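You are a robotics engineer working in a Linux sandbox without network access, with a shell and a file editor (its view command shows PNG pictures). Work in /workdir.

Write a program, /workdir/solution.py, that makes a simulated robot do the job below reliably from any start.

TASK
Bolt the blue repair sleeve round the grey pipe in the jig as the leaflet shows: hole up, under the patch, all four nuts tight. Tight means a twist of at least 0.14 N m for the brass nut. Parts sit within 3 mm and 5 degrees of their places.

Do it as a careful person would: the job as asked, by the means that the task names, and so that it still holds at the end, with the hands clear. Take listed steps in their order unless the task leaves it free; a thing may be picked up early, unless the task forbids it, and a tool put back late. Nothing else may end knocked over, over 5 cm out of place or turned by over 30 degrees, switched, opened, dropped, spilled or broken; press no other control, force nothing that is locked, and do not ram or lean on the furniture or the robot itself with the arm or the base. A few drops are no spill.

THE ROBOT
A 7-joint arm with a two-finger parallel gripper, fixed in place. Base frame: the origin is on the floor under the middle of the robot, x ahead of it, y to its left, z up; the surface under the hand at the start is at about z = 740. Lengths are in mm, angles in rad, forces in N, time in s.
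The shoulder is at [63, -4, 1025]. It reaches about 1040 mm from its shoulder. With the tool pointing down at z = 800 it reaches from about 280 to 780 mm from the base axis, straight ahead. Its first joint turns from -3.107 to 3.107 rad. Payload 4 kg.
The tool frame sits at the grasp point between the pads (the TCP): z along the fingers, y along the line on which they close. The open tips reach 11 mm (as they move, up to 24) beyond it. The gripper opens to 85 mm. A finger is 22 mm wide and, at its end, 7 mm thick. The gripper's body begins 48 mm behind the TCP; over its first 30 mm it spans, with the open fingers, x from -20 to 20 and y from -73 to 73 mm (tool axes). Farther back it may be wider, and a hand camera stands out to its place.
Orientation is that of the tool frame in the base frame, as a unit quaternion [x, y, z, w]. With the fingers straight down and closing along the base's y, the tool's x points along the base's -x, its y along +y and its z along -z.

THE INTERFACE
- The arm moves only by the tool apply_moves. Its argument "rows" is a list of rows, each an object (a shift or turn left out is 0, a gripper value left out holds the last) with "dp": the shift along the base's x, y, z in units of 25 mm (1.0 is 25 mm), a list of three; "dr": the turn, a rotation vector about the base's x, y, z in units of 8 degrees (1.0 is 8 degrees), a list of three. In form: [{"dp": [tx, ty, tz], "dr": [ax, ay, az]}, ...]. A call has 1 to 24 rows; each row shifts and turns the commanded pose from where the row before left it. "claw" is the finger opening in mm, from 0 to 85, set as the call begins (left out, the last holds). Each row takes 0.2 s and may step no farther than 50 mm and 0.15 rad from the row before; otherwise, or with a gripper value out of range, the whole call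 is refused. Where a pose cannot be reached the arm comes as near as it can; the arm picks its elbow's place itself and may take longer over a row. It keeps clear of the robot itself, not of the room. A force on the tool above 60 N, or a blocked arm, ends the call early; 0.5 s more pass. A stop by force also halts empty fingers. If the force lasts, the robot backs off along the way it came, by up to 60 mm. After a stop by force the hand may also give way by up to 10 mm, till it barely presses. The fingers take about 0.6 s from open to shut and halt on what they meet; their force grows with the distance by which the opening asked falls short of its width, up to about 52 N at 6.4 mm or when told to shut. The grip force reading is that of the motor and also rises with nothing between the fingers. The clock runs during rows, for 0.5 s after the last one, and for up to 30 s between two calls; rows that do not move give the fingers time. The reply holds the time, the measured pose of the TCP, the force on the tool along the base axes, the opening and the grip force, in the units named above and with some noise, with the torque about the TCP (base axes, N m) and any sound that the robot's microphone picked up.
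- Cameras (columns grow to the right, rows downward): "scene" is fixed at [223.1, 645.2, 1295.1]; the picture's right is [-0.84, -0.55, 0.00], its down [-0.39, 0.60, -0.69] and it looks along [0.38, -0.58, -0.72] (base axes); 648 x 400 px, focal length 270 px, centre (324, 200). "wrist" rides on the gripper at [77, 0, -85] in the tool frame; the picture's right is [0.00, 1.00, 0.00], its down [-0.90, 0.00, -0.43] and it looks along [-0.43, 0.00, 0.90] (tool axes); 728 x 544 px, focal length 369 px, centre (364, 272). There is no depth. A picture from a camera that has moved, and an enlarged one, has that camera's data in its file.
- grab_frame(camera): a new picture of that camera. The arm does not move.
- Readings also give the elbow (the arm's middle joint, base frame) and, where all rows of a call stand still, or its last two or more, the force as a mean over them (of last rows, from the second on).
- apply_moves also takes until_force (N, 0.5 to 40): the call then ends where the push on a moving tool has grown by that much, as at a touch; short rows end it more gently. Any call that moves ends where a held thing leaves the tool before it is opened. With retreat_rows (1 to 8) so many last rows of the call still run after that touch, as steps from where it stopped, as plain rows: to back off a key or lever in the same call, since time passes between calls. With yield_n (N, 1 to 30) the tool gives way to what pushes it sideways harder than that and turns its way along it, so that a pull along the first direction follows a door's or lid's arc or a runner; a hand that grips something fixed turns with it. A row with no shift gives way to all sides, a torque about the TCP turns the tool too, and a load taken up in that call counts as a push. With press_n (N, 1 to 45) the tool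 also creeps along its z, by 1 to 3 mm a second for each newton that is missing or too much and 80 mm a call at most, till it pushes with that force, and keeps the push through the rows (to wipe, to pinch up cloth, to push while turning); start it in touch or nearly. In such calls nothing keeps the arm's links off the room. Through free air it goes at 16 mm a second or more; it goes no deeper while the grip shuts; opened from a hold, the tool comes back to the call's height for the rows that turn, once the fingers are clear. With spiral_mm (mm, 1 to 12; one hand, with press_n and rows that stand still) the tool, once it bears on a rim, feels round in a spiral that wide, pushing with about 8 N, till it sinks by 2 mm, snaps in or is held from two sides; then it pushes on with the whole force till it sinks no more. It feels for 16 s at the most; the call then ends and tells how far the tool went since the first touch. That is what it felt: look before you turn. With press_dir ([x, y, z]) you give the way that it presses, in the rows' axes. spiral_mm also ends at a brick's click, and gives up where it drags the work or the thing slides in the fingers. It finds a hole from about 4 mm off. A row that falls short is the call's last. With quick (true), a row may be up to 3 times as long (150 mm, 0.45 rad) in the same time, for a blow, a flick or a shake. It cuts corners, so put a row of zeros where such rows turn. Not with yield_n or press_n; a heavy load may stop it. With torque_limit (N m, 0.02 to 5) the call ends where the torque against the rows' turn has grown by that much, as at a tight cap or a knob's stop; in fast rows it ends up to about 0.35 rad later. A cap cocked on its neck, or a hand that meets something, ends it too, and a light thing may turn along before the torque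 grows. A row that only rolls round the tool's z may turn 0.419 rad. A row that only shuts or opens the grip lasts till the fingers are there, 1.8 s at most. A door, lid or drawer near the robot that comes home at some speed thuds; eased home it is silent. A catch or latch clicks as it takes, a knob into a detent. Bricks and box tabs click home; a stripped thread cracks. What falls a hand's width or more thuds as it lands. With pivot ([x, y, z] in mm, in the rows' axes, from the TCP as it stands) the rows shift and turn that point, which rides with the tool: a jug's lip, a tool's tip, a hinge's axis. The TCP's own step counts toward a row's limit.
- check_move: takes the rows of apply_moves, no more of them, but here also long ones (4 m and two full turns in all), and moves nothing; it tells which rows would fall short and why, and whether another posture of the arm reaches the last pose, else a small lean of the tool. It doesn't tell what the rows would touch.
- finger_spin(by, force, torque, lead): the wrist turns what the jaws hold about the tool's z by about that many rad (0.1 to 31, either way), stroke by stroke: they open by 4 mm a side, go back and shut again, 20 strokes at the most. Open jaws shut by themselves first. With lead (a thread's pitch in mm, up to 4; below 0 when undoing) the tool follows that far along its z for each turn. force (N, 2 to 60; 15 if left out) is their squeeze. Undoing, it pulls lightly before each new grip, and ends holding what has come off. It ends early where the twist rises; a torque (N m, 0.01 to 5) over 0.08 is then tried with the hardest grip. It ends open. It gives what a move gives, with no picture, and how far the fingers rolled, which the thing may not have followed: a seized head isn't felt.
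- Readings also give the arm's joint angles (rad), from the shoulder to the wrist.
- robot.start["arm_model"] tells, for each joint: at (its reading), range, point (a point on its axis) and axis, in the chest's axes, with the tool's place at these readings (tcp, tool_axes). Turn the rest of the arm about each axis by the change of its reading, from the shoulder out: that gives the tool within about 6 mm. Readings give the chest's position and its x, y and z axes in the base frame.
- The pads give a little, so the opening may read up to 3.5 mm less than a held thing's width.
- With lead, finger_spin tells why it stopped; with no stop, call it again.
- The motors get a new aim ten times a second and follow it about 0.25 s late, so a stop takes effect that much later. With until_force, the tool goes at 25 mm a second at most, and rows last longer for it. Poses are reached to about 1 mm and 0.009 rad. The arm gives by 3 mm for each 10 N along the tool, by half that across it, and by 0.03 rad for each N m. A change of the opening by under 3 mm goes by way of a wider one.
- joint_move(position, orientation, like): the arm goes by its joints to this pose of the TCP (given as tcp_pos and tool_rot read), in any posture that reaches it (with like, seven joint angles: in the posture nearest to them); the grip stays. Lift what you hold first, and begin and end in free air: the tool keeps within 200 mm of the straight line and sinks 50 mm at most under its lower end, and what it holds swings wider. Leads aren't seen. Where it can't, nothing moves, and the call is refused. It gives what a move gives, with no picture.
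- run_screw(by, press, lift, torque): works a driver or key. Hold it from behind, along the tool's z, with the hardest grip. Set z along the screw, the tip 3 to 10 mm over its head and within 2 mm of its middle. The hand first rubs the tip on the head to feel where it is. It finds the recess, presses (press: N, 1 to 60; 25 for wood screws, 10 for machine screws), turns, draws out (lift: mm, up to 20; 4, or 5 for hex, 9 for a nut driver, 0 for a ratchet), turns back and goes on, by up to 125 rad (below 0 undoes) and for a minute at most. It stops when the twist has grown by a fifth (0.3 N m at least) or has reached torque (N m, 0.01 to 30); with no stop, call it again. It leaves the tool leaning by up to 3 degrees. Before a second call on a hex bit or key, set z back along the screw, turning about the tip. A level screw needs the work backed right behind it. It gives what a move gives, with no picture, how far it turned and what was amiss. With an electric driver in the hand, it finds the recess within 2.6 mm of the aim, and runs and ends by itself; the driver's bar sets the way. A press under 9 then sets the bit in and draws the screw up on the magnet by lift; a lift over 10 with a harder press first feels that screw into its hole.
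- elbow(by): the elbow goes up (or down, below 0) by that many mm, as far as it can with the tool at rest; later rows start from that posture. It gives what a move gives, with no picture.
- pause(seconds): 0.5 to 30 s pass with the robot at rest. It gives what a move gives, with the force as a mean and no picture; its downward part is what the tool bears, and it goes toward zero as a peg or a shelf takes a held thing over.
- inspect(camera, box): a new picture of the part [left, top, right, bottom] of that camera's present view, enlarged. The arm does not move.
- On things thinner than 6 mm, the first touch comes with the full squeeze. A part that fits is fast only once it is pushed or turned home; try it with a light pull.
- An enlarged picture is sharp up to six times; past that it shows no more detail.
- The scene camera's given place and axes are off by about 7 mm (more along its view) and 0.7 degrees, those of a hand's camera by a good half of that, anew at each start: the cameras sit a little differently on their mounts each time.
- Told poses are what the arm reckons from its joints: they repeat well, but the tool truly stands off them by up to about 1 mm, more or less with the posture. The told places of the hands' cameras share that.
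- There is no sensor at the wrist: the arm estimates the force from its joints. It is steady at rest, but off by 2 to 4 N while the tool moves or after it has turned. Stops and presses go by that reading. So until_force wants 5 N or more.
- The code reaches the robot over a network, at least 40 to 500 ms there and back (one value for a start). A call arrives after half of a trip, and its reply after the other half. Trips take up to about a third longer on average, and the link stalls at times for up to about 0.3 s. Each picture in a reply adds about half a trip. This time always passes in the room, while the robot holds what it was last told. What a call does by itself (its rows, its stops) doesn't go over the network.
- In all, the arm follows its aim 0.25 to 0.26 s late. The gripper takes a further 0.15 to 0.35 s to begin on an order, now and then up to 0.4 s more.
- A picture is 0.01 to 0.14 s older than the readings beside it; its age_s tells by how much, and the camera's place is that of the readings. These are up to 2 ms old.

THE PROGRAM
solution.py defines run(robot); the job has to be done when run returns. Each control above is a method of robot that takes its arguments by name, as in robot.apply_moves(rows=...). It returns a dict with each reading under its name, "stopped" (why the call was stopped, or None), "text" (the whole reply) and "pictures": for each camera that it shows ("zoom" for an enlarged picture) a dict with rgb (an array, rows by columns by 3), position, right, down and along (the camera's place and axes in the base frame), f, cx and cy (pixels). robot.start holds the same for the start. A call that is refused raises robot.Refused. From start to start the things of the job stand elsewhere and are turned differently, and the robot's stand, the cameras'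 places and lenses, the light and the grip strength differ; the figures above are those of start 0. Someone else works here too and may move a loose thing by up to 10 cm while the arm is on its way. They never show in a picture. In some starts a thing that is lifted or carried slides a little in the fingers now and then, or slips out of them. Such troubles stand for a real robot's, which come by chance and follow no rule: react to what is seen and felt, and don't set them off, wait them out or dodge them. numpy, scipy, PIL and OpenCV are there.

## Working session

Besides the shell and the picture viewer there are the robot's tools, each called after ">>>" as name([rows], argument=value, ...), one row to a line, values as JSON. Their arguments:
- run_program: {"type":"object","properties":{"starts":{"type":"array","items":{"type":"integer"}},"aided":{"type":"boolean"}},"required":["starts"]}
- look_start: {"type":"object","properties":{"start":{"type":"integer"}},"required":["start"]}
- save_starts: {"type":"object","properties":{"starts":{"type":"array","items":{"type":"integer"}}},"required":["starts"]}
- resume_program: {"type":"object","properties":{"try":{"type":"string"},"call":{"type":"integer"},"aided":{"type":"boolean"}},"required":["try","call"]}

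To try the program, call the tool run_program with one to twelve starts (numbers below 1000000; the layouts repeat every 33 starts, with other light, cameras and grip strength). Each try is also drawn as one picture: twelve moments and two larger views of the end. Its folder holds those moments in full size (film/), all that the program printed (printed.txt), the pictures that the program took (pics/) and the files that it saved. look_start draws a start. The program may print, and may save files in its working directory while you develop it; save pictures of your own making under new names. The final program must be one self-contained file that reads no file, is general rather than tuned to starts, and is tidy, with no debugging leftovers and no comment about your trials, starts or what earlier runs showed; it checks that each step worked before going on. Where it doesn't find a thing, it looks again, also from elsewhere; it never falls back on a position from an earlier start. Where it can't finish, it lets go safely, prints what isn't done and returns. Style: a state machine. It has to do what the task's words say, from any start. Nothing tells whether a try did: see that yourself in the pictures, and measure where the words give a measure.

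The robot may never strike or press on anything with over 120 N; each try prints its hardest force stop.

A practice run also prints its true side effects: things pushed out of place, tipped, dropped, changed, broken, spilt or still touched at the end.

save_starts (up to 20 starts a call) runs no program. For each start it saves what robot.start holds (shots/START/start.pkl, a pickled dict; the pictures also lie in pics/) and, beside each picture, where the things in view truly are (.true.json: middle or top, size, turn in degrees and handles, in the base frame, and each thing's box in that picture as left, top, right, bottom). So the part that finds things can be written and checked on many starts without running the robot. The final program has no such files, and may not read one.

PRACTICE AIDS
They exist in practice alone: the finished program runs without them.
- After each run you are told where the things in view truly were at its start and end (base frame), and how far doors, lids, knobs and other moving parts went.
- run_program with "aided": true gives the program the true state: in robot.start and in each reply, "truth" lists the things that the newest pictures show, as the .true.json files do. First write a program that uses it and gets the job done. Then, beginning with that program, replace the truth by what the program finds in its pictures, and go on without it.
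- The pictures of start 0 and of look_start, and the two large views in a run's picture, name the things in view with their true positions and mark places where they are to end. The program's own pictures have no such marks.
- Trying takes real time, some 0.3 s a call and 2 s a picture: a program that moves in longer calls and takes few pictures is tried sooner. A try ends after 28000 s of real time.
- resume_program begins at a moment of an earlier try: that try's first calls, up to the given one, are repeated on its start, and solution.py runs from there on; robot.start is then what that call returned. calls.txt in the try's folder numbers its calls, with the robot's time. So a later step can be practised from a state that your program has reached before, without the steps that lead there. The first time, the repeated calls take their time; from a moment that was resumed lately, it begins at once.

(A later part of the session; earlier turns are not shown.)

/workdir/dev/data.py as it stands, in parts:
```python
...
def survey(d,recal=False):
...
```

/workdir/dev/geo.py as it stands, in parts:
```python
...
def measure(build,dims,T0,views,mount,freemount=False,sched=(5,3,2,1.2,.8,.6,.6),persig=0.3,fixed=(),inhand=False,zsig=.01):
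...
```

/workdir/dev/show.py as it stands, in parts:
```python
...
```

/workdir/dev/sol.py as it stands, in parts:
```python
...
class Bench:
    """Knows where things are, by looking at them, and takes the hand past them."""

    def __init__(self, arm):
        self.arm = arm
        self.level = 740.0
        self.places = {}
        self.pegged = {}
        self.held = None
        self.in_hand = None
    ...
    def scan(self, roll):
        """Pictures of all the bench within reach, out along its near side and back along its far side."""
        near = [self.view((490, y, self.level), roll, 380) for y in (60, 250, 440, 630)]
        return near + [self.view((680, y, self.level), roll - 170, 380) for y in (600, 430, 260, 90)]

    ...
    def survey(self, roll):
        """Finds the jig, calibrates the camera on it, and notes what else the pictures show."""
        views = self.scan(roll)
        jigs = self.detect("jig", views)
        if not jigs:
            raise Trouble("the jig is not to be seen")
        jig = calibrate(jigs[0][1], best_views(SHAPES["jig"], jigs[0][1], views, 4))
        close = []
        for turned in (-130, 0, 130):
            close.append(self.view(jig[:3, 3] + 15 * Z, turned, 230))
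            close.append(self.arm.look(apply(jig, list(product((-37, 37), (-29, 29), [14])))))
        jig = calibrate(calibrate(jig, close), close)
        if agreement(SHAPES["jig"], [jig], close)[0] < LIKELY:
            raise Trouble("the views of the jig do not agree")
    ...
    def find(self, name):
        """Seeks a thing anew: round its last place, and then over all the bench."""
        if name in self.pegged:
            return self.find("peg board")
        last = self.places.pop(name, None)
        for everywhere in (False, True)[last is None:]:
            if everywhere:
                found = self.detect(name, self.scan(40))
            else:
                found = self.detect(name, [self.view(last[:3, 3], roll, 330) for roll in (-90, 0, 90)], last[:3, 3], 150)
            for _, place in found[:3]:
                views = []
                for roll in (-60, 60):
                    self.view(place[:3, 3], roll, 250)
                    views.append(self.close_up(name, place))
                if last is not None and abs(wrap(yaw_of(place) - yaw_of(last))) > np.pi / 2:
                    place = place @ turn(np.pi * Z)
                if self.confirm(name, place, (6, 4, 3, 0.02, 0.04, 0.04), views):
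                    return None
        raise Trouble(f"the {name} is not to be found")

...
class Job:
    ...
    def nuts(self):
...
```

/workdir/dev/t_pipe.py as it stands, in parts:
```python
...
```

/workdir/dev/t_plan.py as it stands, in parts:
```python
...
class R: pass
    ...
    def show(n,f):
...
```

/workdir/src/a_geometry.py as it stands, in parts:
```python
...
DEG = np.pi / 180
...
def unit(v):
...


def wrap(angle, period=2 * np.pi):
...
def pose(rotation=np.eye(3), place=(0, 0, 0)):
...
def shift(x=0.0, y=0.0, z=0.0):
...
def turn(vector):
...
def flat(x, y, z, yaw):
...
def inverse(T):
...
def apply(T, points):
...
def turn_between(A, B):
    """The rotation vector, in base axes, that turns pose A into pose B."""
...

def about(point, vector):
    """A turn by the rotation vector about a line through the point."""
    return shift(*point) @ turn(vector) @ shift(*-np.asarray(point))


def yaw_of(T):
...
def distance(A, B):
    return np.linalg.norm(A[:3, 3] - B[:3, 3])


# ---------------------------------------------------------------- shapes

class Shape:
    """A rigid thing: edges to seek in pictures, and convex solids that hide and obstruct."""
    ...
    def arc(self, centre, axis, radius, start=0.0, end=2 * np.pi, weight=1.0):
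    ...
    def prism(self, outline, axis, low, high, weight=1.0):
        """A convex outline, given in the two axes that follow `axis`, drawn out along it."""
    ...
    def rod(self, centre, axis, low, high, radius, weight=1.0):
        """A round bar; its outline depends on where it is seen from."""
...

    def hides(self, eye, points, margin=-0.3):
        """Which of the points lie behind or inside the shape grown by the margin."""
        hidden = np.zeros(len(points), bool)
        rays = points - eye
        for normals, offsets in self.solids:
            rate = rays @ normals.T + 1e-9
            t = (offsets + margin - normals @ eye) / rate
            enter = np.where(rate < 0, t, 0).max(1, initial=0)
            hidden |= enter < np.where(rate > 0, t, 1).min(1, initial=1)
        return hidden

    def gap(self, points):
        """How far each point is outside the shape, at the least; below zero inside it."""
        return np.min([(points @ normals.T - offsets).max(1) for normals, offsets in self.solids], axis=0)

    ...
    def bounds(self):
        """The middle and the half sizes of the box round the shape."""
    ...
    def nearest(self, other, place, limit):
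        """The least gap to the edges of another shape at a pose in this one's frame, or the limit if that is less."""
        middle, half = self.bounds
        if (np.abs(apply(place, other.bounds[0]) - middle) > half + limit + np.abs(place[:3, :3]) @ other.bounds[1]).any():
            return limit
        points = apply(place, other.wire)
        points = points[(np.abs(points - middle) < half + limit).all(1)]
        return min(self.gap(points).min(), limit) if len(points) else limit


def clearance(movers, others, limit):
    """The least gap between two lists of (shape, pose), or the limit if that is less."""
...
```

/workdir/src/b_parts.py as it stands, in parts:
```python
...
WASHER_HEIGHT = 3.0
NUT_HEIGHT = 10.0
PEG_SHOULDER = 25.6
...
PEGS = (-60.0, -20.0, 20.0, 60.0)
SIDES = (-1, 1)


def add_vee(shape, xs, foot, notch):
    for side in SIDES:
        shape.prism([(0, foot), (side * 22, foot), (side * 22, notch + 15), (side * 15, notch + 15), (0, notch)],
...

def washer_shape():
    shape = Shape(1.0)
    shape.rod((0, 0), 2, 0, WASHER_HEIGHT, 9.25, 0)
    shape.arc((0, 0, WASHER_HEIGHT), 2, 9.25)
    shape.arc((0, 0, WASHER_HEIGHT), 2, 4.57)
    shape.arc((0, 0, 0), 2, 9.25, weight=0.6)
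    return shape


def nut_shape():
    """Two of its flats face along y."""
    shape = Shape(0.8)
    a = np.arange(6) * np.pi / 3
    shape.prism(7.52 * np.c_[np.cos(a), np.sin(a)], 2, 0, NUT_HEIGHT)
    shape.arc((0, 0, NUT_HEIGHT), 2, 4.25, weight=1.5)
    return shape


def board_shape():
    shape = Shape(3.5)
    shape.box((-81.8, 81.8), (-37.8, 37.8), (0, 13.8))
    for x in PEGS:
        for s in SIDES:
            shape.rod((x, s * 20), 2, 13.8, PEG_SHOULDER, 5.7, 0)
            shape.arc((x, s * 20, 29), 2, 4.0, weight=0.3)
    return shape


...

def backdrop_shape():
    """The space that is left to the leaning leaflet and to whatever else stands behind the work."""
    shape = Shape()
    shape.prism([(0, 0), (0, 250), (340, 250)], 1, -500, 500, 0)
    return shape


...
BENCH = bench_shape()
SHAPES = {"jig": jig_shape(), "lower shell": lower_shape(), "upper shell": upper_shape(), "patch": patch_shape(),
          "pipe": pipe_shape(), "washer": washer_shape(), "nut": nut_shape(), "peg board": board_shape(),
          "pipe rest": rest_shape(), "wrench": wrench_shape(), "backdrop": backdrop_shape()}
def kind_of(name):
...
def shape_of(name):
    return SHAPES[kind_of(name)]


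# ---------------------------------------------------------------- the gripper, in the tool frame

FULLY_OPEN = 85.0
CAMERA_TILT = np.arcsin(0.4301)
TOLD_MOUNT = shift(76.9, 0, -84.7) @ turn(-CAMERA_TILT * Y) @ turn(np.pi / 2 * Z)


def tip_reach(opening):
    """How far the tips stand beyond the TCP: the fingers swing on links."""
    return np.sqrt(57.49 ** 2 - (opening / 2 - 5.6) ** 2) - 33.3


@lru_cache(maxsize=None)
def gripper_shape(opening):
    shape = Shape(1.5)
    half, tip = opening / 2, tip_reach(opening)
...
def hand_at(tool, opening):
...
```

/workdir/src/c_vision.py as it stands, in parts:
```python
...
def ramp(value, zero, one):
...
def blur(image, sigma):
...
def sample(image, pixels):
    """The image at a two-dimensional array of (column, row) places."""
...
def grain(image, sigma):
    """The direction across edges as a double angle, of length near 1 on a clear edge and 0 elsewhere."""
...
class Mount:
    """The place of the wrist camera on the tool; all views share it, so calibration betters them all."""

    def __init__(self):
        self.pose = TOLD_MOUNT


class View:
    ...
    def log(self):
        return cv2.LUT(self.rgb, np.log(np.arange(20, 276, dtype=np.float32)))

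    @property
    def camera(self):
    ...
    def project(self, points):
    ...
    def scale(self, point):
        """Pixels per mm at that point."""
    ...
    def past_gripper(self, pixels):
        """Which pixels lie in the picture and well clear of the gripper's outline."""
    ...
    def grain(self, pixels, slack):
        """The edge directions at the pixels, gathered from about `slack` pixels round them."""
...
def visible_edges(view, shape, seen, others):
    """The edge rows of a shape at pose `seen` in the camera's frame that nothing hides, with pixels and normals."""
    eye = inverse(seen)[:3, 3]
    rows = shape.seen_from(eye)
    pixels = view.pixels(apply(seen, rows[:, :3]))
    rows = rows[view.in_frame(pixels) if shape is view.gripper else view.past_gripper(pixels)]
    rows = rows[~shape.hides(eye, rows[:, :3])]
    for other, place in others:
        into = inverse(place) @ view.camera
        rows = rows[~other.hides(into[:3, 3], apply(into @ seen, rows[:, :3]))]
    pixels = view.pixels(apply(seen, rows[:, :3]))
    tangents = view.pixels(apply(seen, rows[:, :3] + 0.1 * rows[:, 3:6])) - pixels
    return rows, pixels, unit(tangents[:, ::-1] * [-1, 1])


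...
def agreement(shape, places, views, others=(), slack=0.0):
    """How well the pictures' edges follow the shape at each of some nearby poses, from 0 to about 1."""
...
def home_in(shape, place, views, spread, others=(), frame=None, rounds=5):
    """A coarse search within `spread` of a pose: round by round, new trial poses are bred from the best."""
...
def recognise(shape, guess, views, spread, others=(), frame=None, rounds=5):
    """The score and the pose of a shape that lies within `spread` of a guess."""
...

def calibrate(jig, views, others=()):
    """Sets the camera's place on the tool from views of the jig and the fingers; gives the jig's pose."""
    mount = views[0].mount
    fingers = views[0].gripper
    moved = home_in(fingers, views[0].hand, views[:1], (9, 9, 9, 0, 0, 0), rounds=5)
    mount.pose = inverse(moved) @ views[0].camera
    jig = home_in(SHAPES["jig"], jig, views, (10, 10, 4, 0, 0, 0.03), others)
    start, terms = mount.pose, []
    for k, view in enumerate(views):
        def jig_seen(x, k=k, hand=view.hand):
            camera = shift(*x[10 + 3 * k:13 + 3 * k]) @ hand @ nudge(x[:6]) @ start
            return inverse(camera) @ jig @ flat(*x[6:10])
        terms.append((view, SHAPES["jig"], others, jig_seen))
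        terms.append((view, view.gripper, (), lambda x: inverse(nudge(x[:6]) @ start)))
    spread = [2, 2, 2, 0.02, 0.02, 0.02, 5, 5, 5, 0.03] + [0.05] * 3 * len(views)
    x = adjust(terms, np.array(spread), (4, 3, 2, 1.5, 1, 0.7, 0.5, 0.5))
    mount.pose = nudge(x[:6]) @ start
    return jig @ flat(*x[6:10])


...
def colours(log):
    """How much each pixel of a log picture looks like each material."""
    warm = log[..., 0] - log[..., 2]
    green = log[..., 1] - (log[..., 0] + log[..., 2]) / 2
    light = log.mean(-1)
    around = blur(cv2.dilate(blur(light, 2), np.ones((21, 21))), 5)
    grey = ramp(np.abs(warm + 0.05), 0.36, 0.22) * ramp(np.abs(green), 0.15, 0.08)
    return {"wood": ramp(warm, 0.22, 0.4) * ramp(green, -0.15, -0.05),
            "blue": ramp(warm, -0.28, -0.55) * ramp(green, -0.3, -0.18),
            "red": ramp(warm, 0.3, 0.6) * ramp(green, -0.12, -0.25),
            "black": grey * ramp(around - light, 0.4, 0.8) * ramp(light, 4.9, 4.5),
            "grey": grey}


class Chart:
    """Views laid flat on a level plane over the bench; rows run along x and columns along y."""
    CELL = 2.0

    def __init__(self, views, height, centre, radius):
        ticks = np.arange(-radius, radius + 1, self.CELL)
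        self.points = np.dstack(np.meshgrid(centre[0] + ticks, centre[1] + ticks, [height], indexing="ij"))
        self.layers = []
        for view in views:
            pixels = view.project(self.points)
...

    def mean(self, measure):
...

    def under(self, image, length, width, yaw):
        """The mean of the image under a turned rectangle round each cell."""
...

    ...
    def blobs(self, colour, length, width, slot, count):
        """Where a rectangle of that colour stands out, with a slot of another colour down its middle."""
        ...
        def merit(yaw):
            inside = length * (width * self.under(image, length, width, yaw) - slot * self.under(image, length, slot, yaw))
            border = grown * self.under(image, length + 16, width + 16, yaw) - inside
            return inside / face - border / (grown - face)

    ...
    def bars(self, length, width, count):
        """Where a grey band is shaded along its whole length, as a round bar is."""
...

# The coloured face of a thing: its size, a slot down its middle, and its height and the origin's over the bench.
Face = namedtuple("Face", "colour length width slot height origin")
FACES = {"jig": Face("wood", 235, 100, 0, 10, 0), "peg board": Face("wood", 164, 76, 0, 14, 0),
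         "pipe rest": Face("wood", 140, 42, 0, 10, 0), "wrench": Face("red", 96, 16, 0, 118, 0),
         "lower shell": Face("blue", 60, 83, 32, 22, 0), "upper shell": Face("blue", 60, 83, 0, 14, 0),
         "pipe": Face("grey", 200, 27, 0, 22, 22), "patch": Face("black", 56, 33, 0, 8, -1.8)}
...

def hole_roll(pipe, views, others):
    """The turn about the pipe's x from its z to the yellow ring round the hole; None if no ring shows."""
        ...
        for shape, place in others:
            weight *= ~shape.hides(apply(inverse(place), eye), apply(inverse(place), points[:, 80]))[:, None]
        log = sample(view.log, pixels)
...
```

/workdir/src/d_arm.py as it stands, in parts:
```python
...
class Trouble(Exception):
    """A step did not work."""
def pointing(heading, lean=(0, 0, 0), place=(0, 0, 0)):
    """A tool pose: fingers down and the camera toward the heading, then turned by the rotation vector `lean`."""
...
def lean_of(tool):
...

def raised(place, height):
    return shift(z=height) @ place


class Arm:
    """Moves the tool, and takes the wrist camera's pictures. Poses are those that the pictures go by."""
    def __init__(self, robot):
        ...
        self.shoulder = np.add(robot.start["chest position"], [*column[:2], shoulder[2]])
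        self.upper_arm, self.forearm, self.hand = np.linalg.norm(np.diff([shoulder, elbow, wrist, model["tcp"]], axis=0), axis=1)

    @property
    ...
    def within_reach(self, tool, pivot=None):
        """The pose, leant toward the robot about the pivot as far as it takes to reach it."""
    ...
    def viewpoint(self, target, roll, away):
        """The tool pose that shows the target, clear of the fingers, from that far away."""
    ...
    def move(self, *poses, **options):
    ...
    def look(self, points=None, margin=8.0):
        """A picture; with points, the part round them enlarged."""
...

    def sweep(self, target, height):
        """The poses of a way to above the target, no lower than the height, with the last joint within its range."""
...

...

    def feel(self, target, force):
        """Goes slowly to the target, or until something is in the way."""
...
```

View /workdir/pics/m.png

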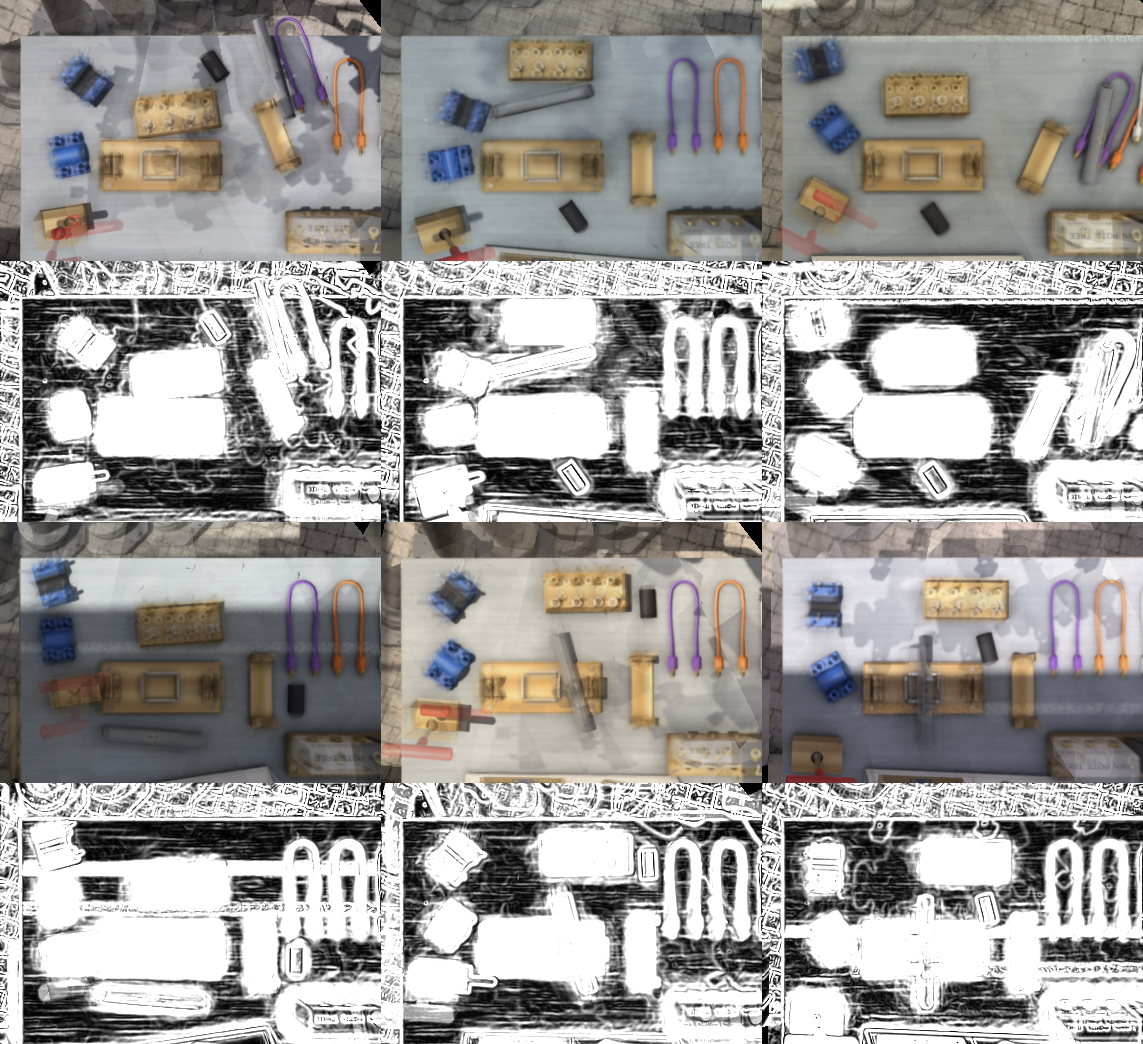

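```bash
cd /workdir/dev; cat > t2.py <<'EOF'
from data import *
import t_pipe
for s in list(range(16))+[18,19,20]:
    vs,tr,J=t_pipe.survey(s)
    ch=Chart(vs,J[2,3],(J[0,3]-70,J[1,3]+60),180)
    L=np.vstack([im[w>0.2] for im,w in ch.layers]); warm=L[:,0]-L[:,2]; green=L[:,1]-(L[:,0]+L[:,2])/2
    A=np.vstack([v.log[::4,::4].reshape(-1,3) for v in vs])
    print(s,np.percentile(warm,[10,30,50,90]),'%.2f'%np.median(green),'light',np.percentile(L.mean(1),[10,50,90]),'whole %.2f %.2f'%(np.median(A[:,0]-A[:,2]),np.median(A[:,1]-(A[:,0]+A[:,2])/2)))
EOF
export OMP_NUM_THREADS=1 OPENBLAS_NUM_THREADS=1; python3 t2.py; cd ..; grep -n "=====\|inspect" runs/007_start12/log.txt | tail -32 | tr '\n' ';' | sed 's/\[[^]]*\]//g'
```

```text
0 [-0.07 -0.02 -0.01  0.49] -0.01 light [4.56 5.29 5.39] whole 0.04 -0.01
1 [-0.05  0.01  0.02  0.53] 0.01 light [4.75 5.19 5.38] whole 0.04 0.00
2 [-0.17 -0.09 -0.07  0.38] 0.03 light [4.55 4.97 5.54] whole -0.04 0.01
3 [-0.08 -0.07 -0.06  0.45] 0.02 light [4.79 5.14 5.29] whole -0.02 0.01
4 [-0.    0.01  0.03  0.56] 0.02 light [4.73 5.07 5.25] whole 0.12 0.02
5 [-0.03 -0.02 -0.01  0.5 ] -0.01 light [4.87 5.3  5.39] whole 0.03 -0.02
6 [-0.02 -0.    0.01  0.53] 0.03 light [4.79 5.19 5.37] whole 0.05 0.02
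7 [0.04 0.04 0.05 0.58] 0.01 light [4.84 5.27 5.47] whole 0.11 0.00
8 [-0.08 -0.07 -0.05  0.44] 0.01 light [4.86 5.35 5.46] whole -0.03 -0.00
9 [-0.11 -0.07 -0.05  0.47] 0.02 light [4.72 5.18 5.32] whole -0.01 0.01
10 [-0.02 -0.01  0.01  0.53] 0.01 light [4.82 5.2  5.34] whole 0.05 -0.01
11 [-0.09 -0.08 -0.06  0.45] 0.03 light [4.98 5.3  5.41] whole -0.05 0.01
12 [0.13 0.17 0.18 0.67] -0.00 light [4.68 5.25 5.38] whole 0.22 -0.01
13 [0.06 0.07 0.08 0.59] 0.02 light [4.8  5.3  5.45] whole 0.12 0.01
14 [0.03 0.04 0.05 0.57] 0.01 light [4.88 5.31 5.43] whole 0.08 -0.00
15 [-0.09 -0.05 -0.02  0.46] 0.01 light [4.4  4.7  5.52] whole 0.04 -0.00
18 [0.04 0.07 0.08 0.6 ] 0.03 light [4.52 5.14 5.27] whole 0.13 0.02
19 [-0.12 -0.03 -0.02  0.45] -0.00 light [4.43 5.21 5.43] whole 0.02 -0.01
20 [-0.11 -0.02 -0.01  0.42] -0.02 light [4.58 5.39 5.61] whole 0.02 -0.03
192:  #108 inspect ;194:  #110 inspect ;204:  #115 inspect ;208:  #117 inspect ;211:  #120 inspect ;213:===== washer;216:  #122 inspect ;230:  #129 inspect ;232:  #131 inspect ;242:  #136 inspect ;246:  #138 inspect ;249:  #141 inspect ;251:===== nut;254:  #143 inspect ;268:  #150 inspect ;270:  #152 inspect ;276:  #155 inspect ;281:  #157 inspect ;284:  #159 inspect ;288:  #161 inspect ;292:  #163 inspect ;295:  #165 inspect ;297:===== nut;300:  #167 inspect ;314:  #174 inspect ;316:  #176 inspect ;326:  #181 inspect ;330:  #183 inspect ;333:  #185 inspect ;337:  #187 inspect ;341:  #189 inspect ;344:  #191 inspect ;
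```

```bash
cd /workdir/dev; export OMP_NUM_THREADS=1 OPENBLAS_NUM_THREADS=1; python3 show.py 3 0.5 007_start12:122,131,136,138,141,143,152,157,163
```

```text
(no output)
```

View /workdir/pics/m.png

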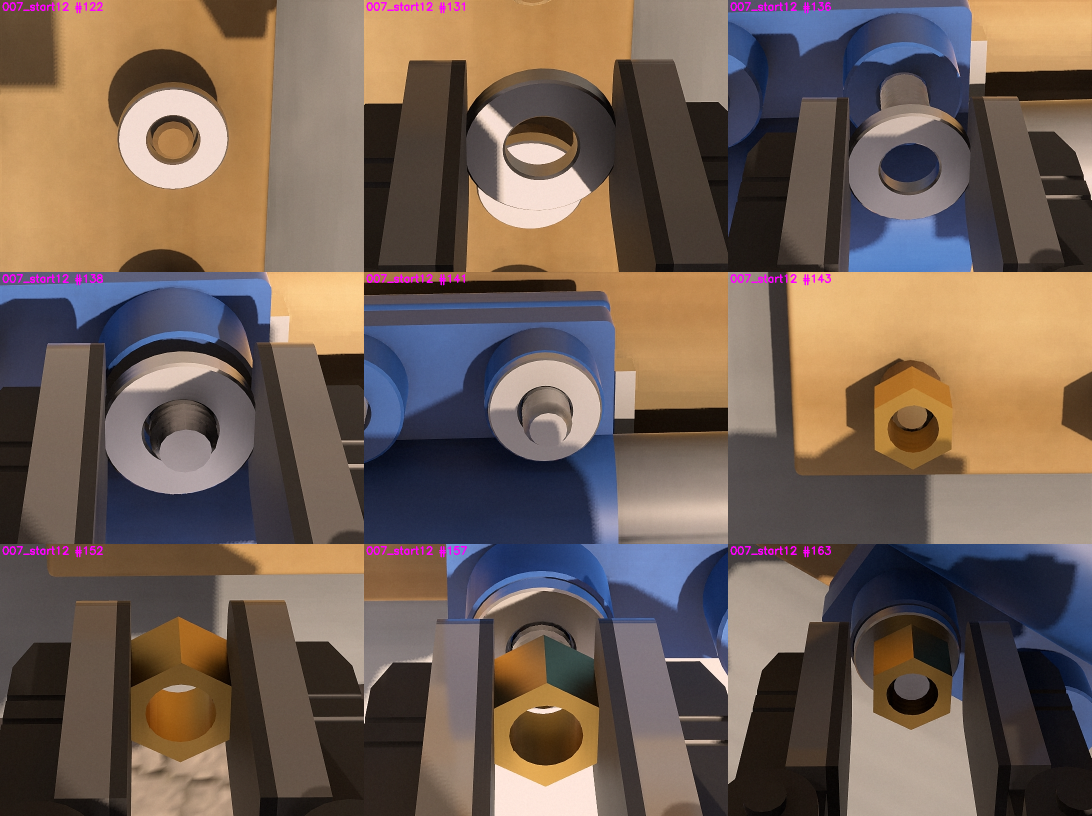

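```bash
cd /workdir; cp -r src /tmp/src_v1; python3 - <<'EOF'
p='src/a_geometry.py'; s=open(p).read()
old=s[s.index('    def hides('):s.index('    def gap(')]
new='''    def sight(self, eye, points):
        """For each point, the share of the way from the eye that is free of the shape: below 1 if it is hidden."""
        free = np.ones(len(points))
        rays = points - eye
        for normals, offsets in self.solids:
            rate = rays @ normals.T + 1e-9
            t = (offsets - 0.3 - normals @ eye) / rate
            enter = np.where(rate < 0, t, 0).max(1, initial=0)
            free = np.minimum(free, np.where(enter < np.where(rate > 0, t, 1).min(1, initial=1), enter, 1))
        return free

'''
s=s.replace(old,new)
s=s.replace('''        middle, half = self.bounds
        if (np.abs(apply(place, other.bounds[0]) - middle) > half + limit + np.abs(place[:3, :3]) @ other.bounds[1]).any():
''','''        (middle, half), (its_middle, its_half) = self.bounds, other.bounds
        if (np.abs(apply(place, its_middle) - middle) > half + limit + np.abs(place[:3, :3]) @ its_half).any():
''')
s=s.replace('''def about(point''','''def raised(place, height):
    return shift(z=height) @ place


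def about(point''')
s=s.replace('''    return np.linalg.norm(A[:3, 3] - B[:3, 3])
''','''    return np.linalg.norm(A[:3, 3] - B[:3, 3])


def sideways(A, B):
    return np.linalg.norm(A[:2, 3] - B[:2, 3])
''')
open(p,'w').write(s)

p='src/b_parts.py'; s=open(p).read()
old=s[s.index('def washer_shape'):s.index('def board_shape')]
new='''def washer_shape():
    """Its origin is its middle."""
    shape = Shape(1.0)
    shape.rod((0, 0), 2, -WASHER_HEIGHT / 2, WASHER_HEIGHT / 2, 9.25, 0)
    for s, radius in product(SIDES, (4.57, 9.25)):
        shape.arc((0, 0, s * WASHER_HEIGHT / 2), 2, radius)
    return shape


def nut_shape():
    """Its origin is its middle, and two of its flats face along y."""
    shape = Shape(0.8)
    a = np.arange(6) * np.pi / 3
    shape.prism(7.52 * np.c_[np.cos(a), np.sin(a)], 2, -NUT_HEIGHT / 2, NUT_HEIGHT / 2)
    for s in SIDES:
        shape.arc((0, 0, s * NUT_HEIGHT / 2), 2, 4.25, weight=1.5)
    return shape


'''
s=s.replace(old,new)
s=s.replace('''    return SHAPES[kind_of(name)]
''','''    return SHAPES[kind_of(name)]


def standing(name):
    """How high a thing's origin is over what it stands on."""
    return -shape_of(name).wire[:, 2].min()


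def upright(name, place):
    """Of the poses in which a thing looks the same, the one whose z points up most and whose x is most level."""
    if name == "pipe":
        return place @ turn(np.arctan2(-place[2, 1], place[2, 2]) * X)
    step = {"washer": 15, "nut": 60}.get(kind_of(name))
    if step is None:
        return place
    alike = [place @ turn(flip * X) @ turn(yaw * DEG * Z) for flip in (0, np.pi) for yaw in range(0, 180, step)]
    return max(alike, key=lambda T: T[2, 2] - abs(T[2, 0]))
''')
open(p,'w').write(s)

p='src/c_vision.py'; s=open(p).read()
s=s.replace('''    """The place of the wrist camera on the tool; all views share it, so calibration betters them all."""

    def __init__(self):
        self.pose = TOLD_MOUNT
''','''    """The wrist camera's place on the tool and its colour cast; all views share them, and so their calibration."""

    def __init__(self):
        self.pose = TOLD_MOUNT
        self.cast = np.zeros(3, np.float32)

    def balance(self, views):
        """Takes the commonest hue in wide views for grey."""
        logs = np.vstack([view.log[::8, ::8].reshape(-1, 3) for view in views])
        self.cast += np.median(logs - logs.mean(1, keepdims=True), axis=0)
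''')
s=s.replace("dtype=np.float32)))\n","dtype=np.float32))) - self.mount.cast\n")
s=s.replace("rows[~shape.hides(eye, rows[:, :3])]","rows[shape.sight(eye, rows[:, :3]) == 1]")
s=s.replace("rows[~other.hides(into[:3, 3], apply(into @ seen, rows[:, :3]))]","rows[other.sight(into[:3, 3], apply(into @ seen, rows[:, :3])) == 1]")
s=s.replace("weight *= ~shape.hides(apply(inverse(place), eye), apply(inverse(place), points[:, 80]))[:, None]",
 "weight *= shape.sight(apply(inverse(place), eye), apply(inverse(place), points[:, 80]))[:, None] == 1")
# colours are now relative to the balanced median (bench about -0.06)
s=s.replace("warm = log[..., 0] - log[..., 2]\n","warm = log[..., 0] - log[..., 2] + 0.04\n")
s=s.replace('''def calibrate(jig, views, others=()):''','''def leeway(shape, across, up=0.15, tilt=0.0):
    """The spread of a pose whose points may lie that many mm off: across, up, and by tilting."""
    length, width = np.abs(shape.wire[:, :2]).max(0)
    return np.array([across, across, up, tilt / width, tilt / length, across / max(length, width)])


def locate(shape, guess, views, others, across, up):
    """The score and the pose of a thing that most likely lies level, but may lean on something."""
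    level = recognise(shape, flat(*guess[:3, 3], yaw_of(guess)), views, leeway(shape, across, up), others)
    leaning = recognise(shape, guess, views, leeway(shape, across, up, up), others, rounds=10)
    return leaning if leaning[0] > level[0] + 0.03 else level


def calibrate(jig, views):''')
s=s.replace('(10, 10, 4, 0, 0, 0.03), others)','(10, 10, 4, 0, 0, 0.03))').replace('SHAPES["jig"], others, jig_seen','SHAPES["jig"], (), jig_seen')
s=s.replace("(9, 9, 9, 0, 0, 0), rounds=5)","(9, 9, 9, 0, 0, 0), rounds=7)")
old=s[s.index('    def __init__(self, views, height, centre, radius):'):s.index('    def under(')]
new='''    def __init__(self, views, height, spots, margin):
        low, high = np.min(spots, axis=0) - margin, np.max(spots, axis=0) + margin
        ticks = [np.arange(low[k], high[k], self.CELL, dtype=np.float32) for k in (0, 1)]
        self.points = np.dstack(np.meshgrid(*ticks, np.float32(height), indexing="ij"))
        self.layers = []
        for view in views:
            pixels = view.project(self.points)
            steep = ramp(unit(view.camera[:3, 3] - self.points)[..., 2], 0.5, 1.0) ** 2
            soft = blur(view.log, max(0.3, 0.35 * self.CELL * view.f / (view.camera[2, 3] - height)))
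            self.layers.append(np.float16(np.dstack([sample(soft, pixels), steep * view.past_gripper(pixels)])))

    def mean(self, measure):
        total, weights = 0.0, 0.01
        for layer in map(np.float32, self.layers):
            total += np.atleast_3d(measure(layer[..., :3])) * layer[..., 3:]
            weights += layer[..., 3:]
        return np.float32(np.squeeze(total / weights))

'''
s=s.replace(old,new)
s=s.replace('''            inside = length * (width * self.under(image, length, width, yaw) - slot * self.under(image, length, slot, yaw))
''','''            whole, middle = (length * size * self.under(image, length, size, yaw) for size in (width, slot))
            inside = whole - middle
''')
old=s[s.index('# The coloured face of a thing'):s.index('def hole_roll(')]
new='''# The coloured face of a thing: its size, a slot down its middle, and its height over the thing's origin.
Face = namedtuple("Face", "colour length width slot height")
FACES = {"jig": Face("wood", 235, 100, 0, 10), "peg board": Face("wood", 164, 76, 0, 14),
         "pipe rest": Face("wood", 140, 42, 0, 10), "wrench": Face("red", 96, 16, 0, 118),
         "lower shell": Face("blue", 60, 83, 32, 22), "upper shell": Face("blue", 60, 83, 0, 14),
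         "pipe": Face("grey", 200, 27, 0, 8), "patch": Face("black", 56, 33, 0, 10)}

# How a small part may have come to rest: its roll and its yaw, in degrees, and the height of its middle.
STANCES = {"washer": [(0, 0, 2)] + [(40, yaw, 6) for yaw in range(0, 360, 45)],
           "nut": [(0, yaw, 5) for yaw in (0, 20, 40)] + [(90, yaw, 6.5) for yaw in range(0, 180, 20)]}


def best_views(shape, place, views, count):
    """The views that show most of a shape."""
    points, middle = apply(place, shape.edges[::5, :3]), place[:3, 3]
    shares = np.array([view.past_gripper(view.project(points)).mean() for view in views])
    merits = shares ** 2 * [view.scale(middle) * unit(view.camera[:3, 3] - middle)[2] ** 2 for view in views]
    return [views[k] for k in np.argsort(-merits)[:count] if shares[k] > 0.3]


def paint(face, place, views):
    """How well a face has the right colour, from 0 to 1."""
    middle = apply(place, face.height * Z)
    chart = Chart(views, middle[2], [middle], face.length / 2 + 40)
    x, y, _ = np.abs(apply(inverse(flat(*middle, yaw_of(place))), chart.points)).transpose(2, 0, 1)
    inside = (x < face.length / 2 - 3) & (y < face.width / 2 - 4) & (y >= 0.6 * face.slot)
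    return ramp(chart.mean(lambda log: colours(log)[face.colour])[inside].mean(), 0.1, 0.55)


def detect_large(kind, views, level, spots, margin, others):
    """Yields the score and the pose for each likely place of a thing that shows by its colour or its shading."""
    shape, face = SHAPES[kind], FACES[kind]
    chart = Chart(views, level + standing(kind) + face.height, spots, margin + face.length / 2)
    for x, y, yaw in chart.bars(face.length, face.width, 12) if kind == "pipe" else chart.blobs(*face[:4], 8):
        guess = flat(x, y, level + standing(kind), yaw)
        near = best_views(shape, guess, views, 4)
        if not near:
            continue
        if kind == "pipe":
            guess = home_in(shape, raised(guess, 9), near, (0, 12, 16, 0, 0.15, 0.06), others, rounds=10)
            guess = home_in(shape, guess, near, (70, 0, 0, 0, 0, 0), others, rounds=2)
            score, place = recognise(shape, guess, near, (4, 8, 8, 0, 0.08, 0.04), others, rounds=10)
        else:
            score, place = recognise(shape, guess, near, leeway(shape, 13), others)
            if score < 0.4 and kind in PARTS:
                score, place = max((score, place), locate(shape, raised(guess, 15), near, others, 14, 20), key=score_of)
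        score *= paint(face, place, near)
        yield score, place
        if score > 0.5:
            return


def detect_small(kind, views, level, spots, margin, others):
    """The same for a washer or a nut, which is tried in every stance all over the tops of the other things."""
    shape, guesses = SHAPES[kind], []
    tile = np.array(list(product(np.arange(-14, 15, 2), np.arange(-14, 15, 2), [level])))
    taken = [place[:2, 3] for other, place in others if other is shape]
    low, high = np.min(spots, axis=0) - margin, np.max(spots, axis=0) + margin
    for x, y in product(*(np.arange(low[k] + 15, high[k] + 15, 30) for k in (0, 1))):
        eye, points = np.array([x, y, level + 2000]), tile + [x, y, 0]
        sights = [other.sight(apply(inverse(place), eye), apply(inverse(place), points)) for other, place in others]
        tops = eye + (points - eye) * np.min(sights, axis=0)[:, None]
        tops = [shift(*top) for top in tops if all(np.linalg.norm(top[:2] - spot) > 8 for spot in taken)]
        near = best_views(shape, shift(x, y, level), views, 3)
        for roll, yaw, height in STANCES[kind]:
            places = np.array([shift(x, y, level), *tops]) @ flat(0, 0, height, yaw * DEG) @ turn(roll * DEG * X)
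            scores = agreement(shape, places, near, (), 1.0)[1:]
            guesses.append((scores.max(), places[1 + scores.argmax()]))
    tried = []
    for _, guess in sorted(guesses, key=score_of, reverse=True):
        near = best_views(shape, guess, views, 3)
        if near and len(tried) < 24 and sum(sideways(guess, other) < 8 for other in tried) < 2:
            tried.append(guess)
            score, place = recognise(shape, guess, near, leeway(shape, 3, 5, 4), others, rounds=8)
            if all(np.linalg.norm(place[:2, 3] - spot) > 6 for spot in taken):
                yield score, place


'''
s=s.replace(old,new)
open(p,'w').write(s)

p='src/b_parts.py'; s=open(p).read()
s=s.replace('''SIDES = (-1, 1)
''','''SIDES = (-1, 1)
PARTS = ("lower shell", "pipe", "patch", "upper shell")
WASHERS = tuple(f"washer {k}" for k in (1, 2, 3, 4))
NUTS = tuple(f"nut {k}" for k in (1, 2, 3, 4))
''')
open(p,'w').write(s)

p='src/d_arm.py'; s=open(p).read()
s=s.replace('''def raised(place, height):
    return shift(z=height) @ place


''','')
s=s.replace('''        self.upper_arm, self.forearm, self.hand = np.linalg.norm(np.diff([shoulder, elbow, wrist, model["tcp"]], axis=0), axis=1)
''','''        links = np.diff([shoulder, elbow, wrist, model["tcp"]], axis=0)
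        self.upper_arm, self.forearm, self.hand = np.linalg.norm(links, axis=1)
''')
old=s[s.index('    def sweep('):s.index('    def feel(')]
new='''    def sweep(self, target, height, step):
        """The poses of a way to above the target, no lower than the height, with the last joint within its range."""
        ends = [np.r_[T[:2, 3], max(T[2, 3], height), lean_of(T), self.roll(T)] for T in (self.aim, target)]
        change = ends[1] - ends[0]
        rows = np.linspace(*ends, int(max(np.linalg.norm(change[:3]) / step, np.linalg.norm(change[3:]) / 0.13)) + 2)
        return [self.within_reach(pointing(roll - self.roll(pointing(0, lean, place)), lean, place))
                for place, lean, roll in zip(rows[:, :3], rows[:, 3:6], rows[:, 6])]

    def fly(self, poses, **options):
        """A move through free air, at whose end the reckoned aim is drawn toward the measured pose."""
        self.move(*poses, rest=1, **options)
        way, twist = (self.tool - self.aim)[:3, 3], turn_between(self.aim, self.tool)
        self.aim = shift(*0.3 * way) @ about(self.aim[:3, 3], 0.3 * twist) @ self.aim

'''
s=s.replace(old,new)
open(p,'w').write(s)
EOF
cat > src/e_grips.py <<'EOF'


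# ---------------------------------------------------------------- ways to grip the parts

# A pinch, in the part's frame: the tool's heading (at 0 the fingers close along y), the middle between the finger
# tips, the width there, how far the tool may lean about the closing line, and how unwelcome the pinch is.
# The tips go `press` deeper than planned, down to what the part lies on; they let it go `drop` over its place
# (below 0 they press it home); leaning, they move along the part by `pivot`; `rolls` turn the pinch about x.
Pinch = namedtuple("Pinch", "heading tips width lean cost press drop pivot rolls", defaults=(0, 0, 4, (0,)))
PINCHES = {
    "lower shell": [*(Pinch(90, (0, y, 8), 59.6, 30, abs(y) / 4) for y in (0, -20, 20, -29, 29)),
                    *(Pinch(0, (x, 0, 25), 69, 30, 14) for x in (-17, 17))],
    "upper shell": [Pinch(0, (0, 0, 10), 76.3, 4, 0), Pinch(90, (0, 0, 14.7), 60, 20, 12),
                    *(Pinch(90, (0, y, 2), 60, 20, 10) for y in (-30.5, 30.5)),
                    *(Pinch(0, (x, 0, 10), 80.6, 30, 14) for x in (-17, 17))],
    "pipe": [Pinch(0, (x, 0, -5), 26.8, 20, cost, rolls=range(-45, 46, 5))
             for out, cost in ((53, 0), (48, 1), (59, 1), (65, 3), (0, 0), (24, 1)) for x in {-out, out}],
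    "patch": [Pinch(90, (0, 0, 12), 56, 6, 0, drop=2), Pinch(90, (0, 0, 3.5), 56, 50, 10, pivot=20),
              *(Pinch(0, (x, 0, 3), 32, 30, 14 + abs(x) / 2, press=1.5, pivot=20) for x in (0, -4, 4, -9, 9, -16, 16))],
    "washer": [*(Pinch(heading, (0, 0, -3.5), 18.5, 12, 0, drop=3) for heading in range(0, 180, 15)),
               *(Pinch(heading, (0, 0, -0.2), 18.5, 9, 20, press=2, drop=2) for heading in range(0, 180, 15)),
               Pinch(90, (0, 0, -2), 18.5, 45, 60, drop=12, pivot=11, rolls=range(-90, 91, 15))],
    "nut": [*(Pinch(heading, (0, 0, -2.5), 13, 12, 0, drop=-3) for heading in (0, 60, 120)),
            *(Pinch(heading, (0, 0, 1), 13, 30, 30, drop=4) for heading in (0, 60, 120)),
            Pinch(90, (0, 0, -5.2), 15, 55, 0, press=1.5, drop=12, pivot=11, rolls=(-90, 90))]}

# A grip: the tool's pose in the part's frame, and the opening with which the fingers go round the part.
Grip = namedtuple("Grip", "hold width opening cost press drop")


@lru_cache(maxsize=None)
def grips_of(kind):
    """Every pinch, from both sides and at every lean; leaning fingers keep their lowest corner at its height."""
    leans = sorted({s * lean for s in SIDES for lean in (0, 2, 4, 6, 9, 12, 16, 20, 25, 30, 35, 40, 45, 50, 55)})
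    grips = []
    for pinch in PINCHES[kind]:
        for flip, lean, roll, room in product((0, 180), leans, pinch.rolls, (8, 4.5)):
            if abs(lean) <= pinch.lean:
                sine = np.sin(lean * DEG)
                tips = (turn(roll * DEG * X) @ pointing((pinch.heading + flip) * DEG, place=pinch.tips)
                        @ shift(pinch.pivot * sine, 0, -11 * abs(sine)) @ turn(lean * DEG * Y))
                cost = pinch.cost + 2 * abs(lean) + abs(roll) / 3 + 2 * (8 - room)
                grips.append(Grip(tips @ shift(z=-tip_reach(pinch.width)), pinch.width,
                                  min(pinch.width + room, FULLY_OPEN), cost, pinch.press, pinch.drop))
    return grips
EOF
cat > src/f_bench.py <<'EOF'


# ---------------------------------------------------------------- what is where

LIKELY, SURE = 0.25, 0.42
WORKSPACE = [(340, -40), (820, 720)]


class Bench:
    """Knows where things are, by looking at them, and takes the hand past them."""

    def __init__(self, arm):
        self.arm = arm
        self.level = 740.0
        self.places = {}
        self.missing = {}
        self.pegged = {}
        self.chart = None
        self.clutter = None
        self.held = None
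        self.in_hand = None

    def others(self, *names):
        return [(shape_of(name), place) for name, place in self.places.items() if name not in (*names, self.held)]

    def around(self, name, place=None):
        """The bench and the other things, or those of them that are near enough to a place to hide some of it."""
        things = self.others(name, "backdrop")
        return [(BENCH, shift(z=self.level))] + [it for it in things if place is None or distance(place, it[1]) < 220]

    def note(self, name, place):
        self.places[name] = upright(name, place)
        if name == "peg board":
            self.places.update({piece: place @ on_board for piece, on_board in self.pegged.items()})

    def doubt(self, name, *whereabouts):
        """Forgets where a thing is; it will be sought at its last place, or at and between the given ones."""
        if name in self.places:
            last = self.places.pop(name)
            self.missing[name] = whereabouts or [last]

    def travel(self, target, opening=None):
        """Takes the hand to the target: high when it is empty, slowly and not far up when it carries a part."""
        def clear(tool):
            load = [(shape_of(self.held), tool @ self.in_hand)] if self.held else []
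            return (all(apply(place, shape.wire)[:, 2].min() > self.level + 28 for shape, place in load)
                    and clearance(hand_at(tool, opening or self.arm.opening) + load, self.others(), 14) >= 14)

        for height in range(60 if self.held else 150, 300, 10):
            way = self.arm.sweep(target, self.level + height, 26 if self.held else 38)
            if all(map(clear, way)):
                break
        steps = int(distance(way[-1], target) / (12 if self.held else 25)) + 1
        way += [raised(target, height) for height in np.linspace(way[-1][2, 3] - target[2, 3], 0, steps + 1)[1:]]
        self.arm.fly(map(self.arm.within_reach, way), **({} if opening is None else {"claw": float(opening)}))

    def view(self, spot, roll, away, points=None):
        self.travel(self.arm.viewpoint(np.array(spot, float), roll * DEG, away), FULLY_OPEN)
        return self.arm.look(points)

    def sides(self):
        """Three rolls of the hand, for looks from all round, beginning with the nearest."""
        return np.array([120, 0, -120]) * (1 if self.arm.roll(self.arm.aim) > 0 else -1)

    def look_round(self, points):
        away = np.clip(1.1 * np.ptp(points, axis=0).max(), 250, 380)
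        return [self.view((points.min(0) + points.max(0)) / 2, roll, away, points) for roll in self.sides()]

    def scan(self, roll):
        """Pictures of all the bench within reach, out along its near side and back along its far side."""
        near = [self.view((490, y, self.level), roll, 380) for y in (60, 250, 440, 630)]
        return near + [self.view((680, y, self.level), roll - 170, 380) for y in (600, 430, 260, 90)]

    def detect(self, name, views, spots=WORKSPACE, margin=0, least=LIKELY):
        """The poses, best first, at which the views show the thing within the margin of the box round the spots."""
        detector = detect_large if name in FACES else detect_small
        found = detector(kind_of(name), views, self.level, spots, margin, self.around(name))
        poses = []
        for score, place in sorted(found, key=score_of, reverse=True):
            if score > least and all(distance(place, other) > 6 for other in poses):
                poses.append(place)
        return poses

    def survey(self, roll):
        """Finds the jig, calibrates the camera on it, and notes what else the pictures show."""
        self.places, self.pegged = {}, {}
        views = self.scan(roll)
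        self.arm.mount.balance(views)
        views += self.settle_jig(views)
        for name in ("peg board", "wrench", "lower shell", "upper shell", "patch", "pipe rest"):
            for place in self.detect(name, views)[:1]:
                self.note(name, place)
        if not any(self.examine("pipe", place) for place in self.detect("pipe", views)[:3]):
            self.find("pipe")
        self.read_pegs(views)
        jig = self.places["jig"]
        back = max(apply(place, shape.wire)[:, 0].max() for shape, place in self.others("wrench"))
        self.note("backdrop", shift(max(jig[0, 3] + 120, back + 15), jig[1, 3], self.level))
        self.chart = Chart(views, self.level, [place[:3, 3] for _, place in self.others("backdrop")], 60)
        self.clutter = self.chart.mean(clutter)

    def settle_jig(self, views):
        """Notes the jig and the bench's level; gives the close views that this took."""
        for jig in self.detect("jig", views, least=0.1)[:1]:
            jig = calibrate(jig, best_views(SHAPES["jig"], jig, views, 4))
            pocket, close = apply(jig, list(product((-37, 37), (-29, 29), [14]))), []
            for roll in self.sides():
                close += [self.view(jig[:3, 3] + 15 * Z, roll, 235), self.arm.look(pocket)]
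            jig = calibrate(jig, close)
            if agreement(SHAPES["jig"], [jig], close)[0] > LIKELY:
                self.level, self.places["jig"] = jig[2, 3], jig
                return close[::2]
        self.arm.mount.pose = TOLD_MOUNT
        raise Trouble("the jig is not to be seen")

    def read_pegs(self, views):
        """Notes which row of pegs bears the washers, and which the nuts."""
        board = self.find("peg board")
        near = best_views(SHAPES["peg board"], board, views, 4)

        def row(names, side):
            return {name: flat(x, 20 * side, PEG_SHOULDER + standing(name), np.pi / 2) for name, x in zip(names, PEGS)}

        def washers_in(side):
            return sum(agreement(SHAPES["washer"], [board @ peg], near)[0] for peg in row(WASHERS, side).values())

        side = max(SIDES, key=washers_in)
        self.pegged = {**row(WASHERS, side), **row(NUTS, -side)}
        self.note("peg board", board)

    def close_up(self, name, place):
        return self.arm.look(apply(place, shape_of(name).wire))

    def confirm(self, name, guess, spread):
        """Whether a close look from here shows the thing near the guess; if so, its place is noted."""
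        score, place = recognise(shape_of(name), guess, [self.close_up(name, guess)], spread, self.around(name, guess))
        if score > SURE:
            self.note(name, place)
        return score > SURE

    def examine(self, name, guess):
        """The same with close looks from three sides, which also tell its height and how it leans."""
        views = self.look_round(apply(guess, shape_of(name).wire))
        score, place = locate(shape_of(name), guess, views, self.around(name, guess), *[(4, 4), (7, 9)][name in FACES])
        if score > SURE:
            self.note(name, place)
        return score > SURE

    def find(self, name):
        """The place of a thing; if that is not known, it is sought where it was last, round there, and all over."""
        if name in self.places:
            return self.places[name]
        if name in self.pegged:
            self.doubt("peg board")
            self.find("peg board")
            if distance(self.places[name], self.missing[name][0]) > 3:
                return self.places[name]
            del self.places[name], self.pegged[name]
        for guess in self.guesses(name):
            if self.examine(name, guess):
                return self.places[name]
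        raise Trouble(f"the {name} is not to be found")

    def guesses(self, name):
        """Yields ever more far-fetched places for a missing thing, taking new pictures as needed."""
        def as_before(place):
            turned = whereabouts and abs(wrap(yaw_of(place) - yaw_of(whereabouts[0]))) > np.pi / 2
            return place @ turn(np.pi * Z) if turned else place

        whereabouts = self.missing.get(name, [])
        if len(whereabouts) == 1:
            yield whereabouts[0]
        spots = np.array([(*place[:2, 3], self.level + 10) for place in whereabouts])
        for margin in ((130,) if name in FACES else (50, 130)) if whereabouts else ():
            views = self.look_round(np.vstack([spots + s * margin * way for s in SIDES for way in (X, Y)]))
            yield from map(as_before, self.detect(name, views, spots, margin)[:3])
        yield from map(as_before, self.detect(name, self.scan(40))[:3])

    def bare_places(self, name):
        """Poses in which a part would lie on bare bench, with room round it and not far from the robot."""
        length, width = 2 * shape_of(name).bounds[1][:2] + 30
        far = ramp(np.linalg.norm(self.chart.points[..., :2] - self.arm.shoulder[:2], axis=2), 600, 800)

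        def merit(yaw):
            return self.chart.under(1 - self.clutter, length, width, yaw) - far / 2

        peaks = self.chart.peaks(merit, np.arange(0, 180, 15) * DEG, 12, (15, 15, 50 * DEG))
        places = [flat(x, y, self.level + standing(name), yaw) for x, y, yaw in peaks]
        return [place for place in places if clearance([(shape_of(name), place)], self.others(name), 6) >= 6]
EOF
python3 - <<'EOF'
p='/workdir/src/c_vision.py'; s=open(p).read()
s=s.replace('''class Chart:''','''def clutter(log):
    """How little each pixel looks like bare bench."""
    return np.maximum(np.linalg.norm(grain(log, 1.0), axis=2), 1 - colours(log)["grey"])


class Chart:''')
open(p,'w').write(s)
EOF
```

```text
(no output)
```

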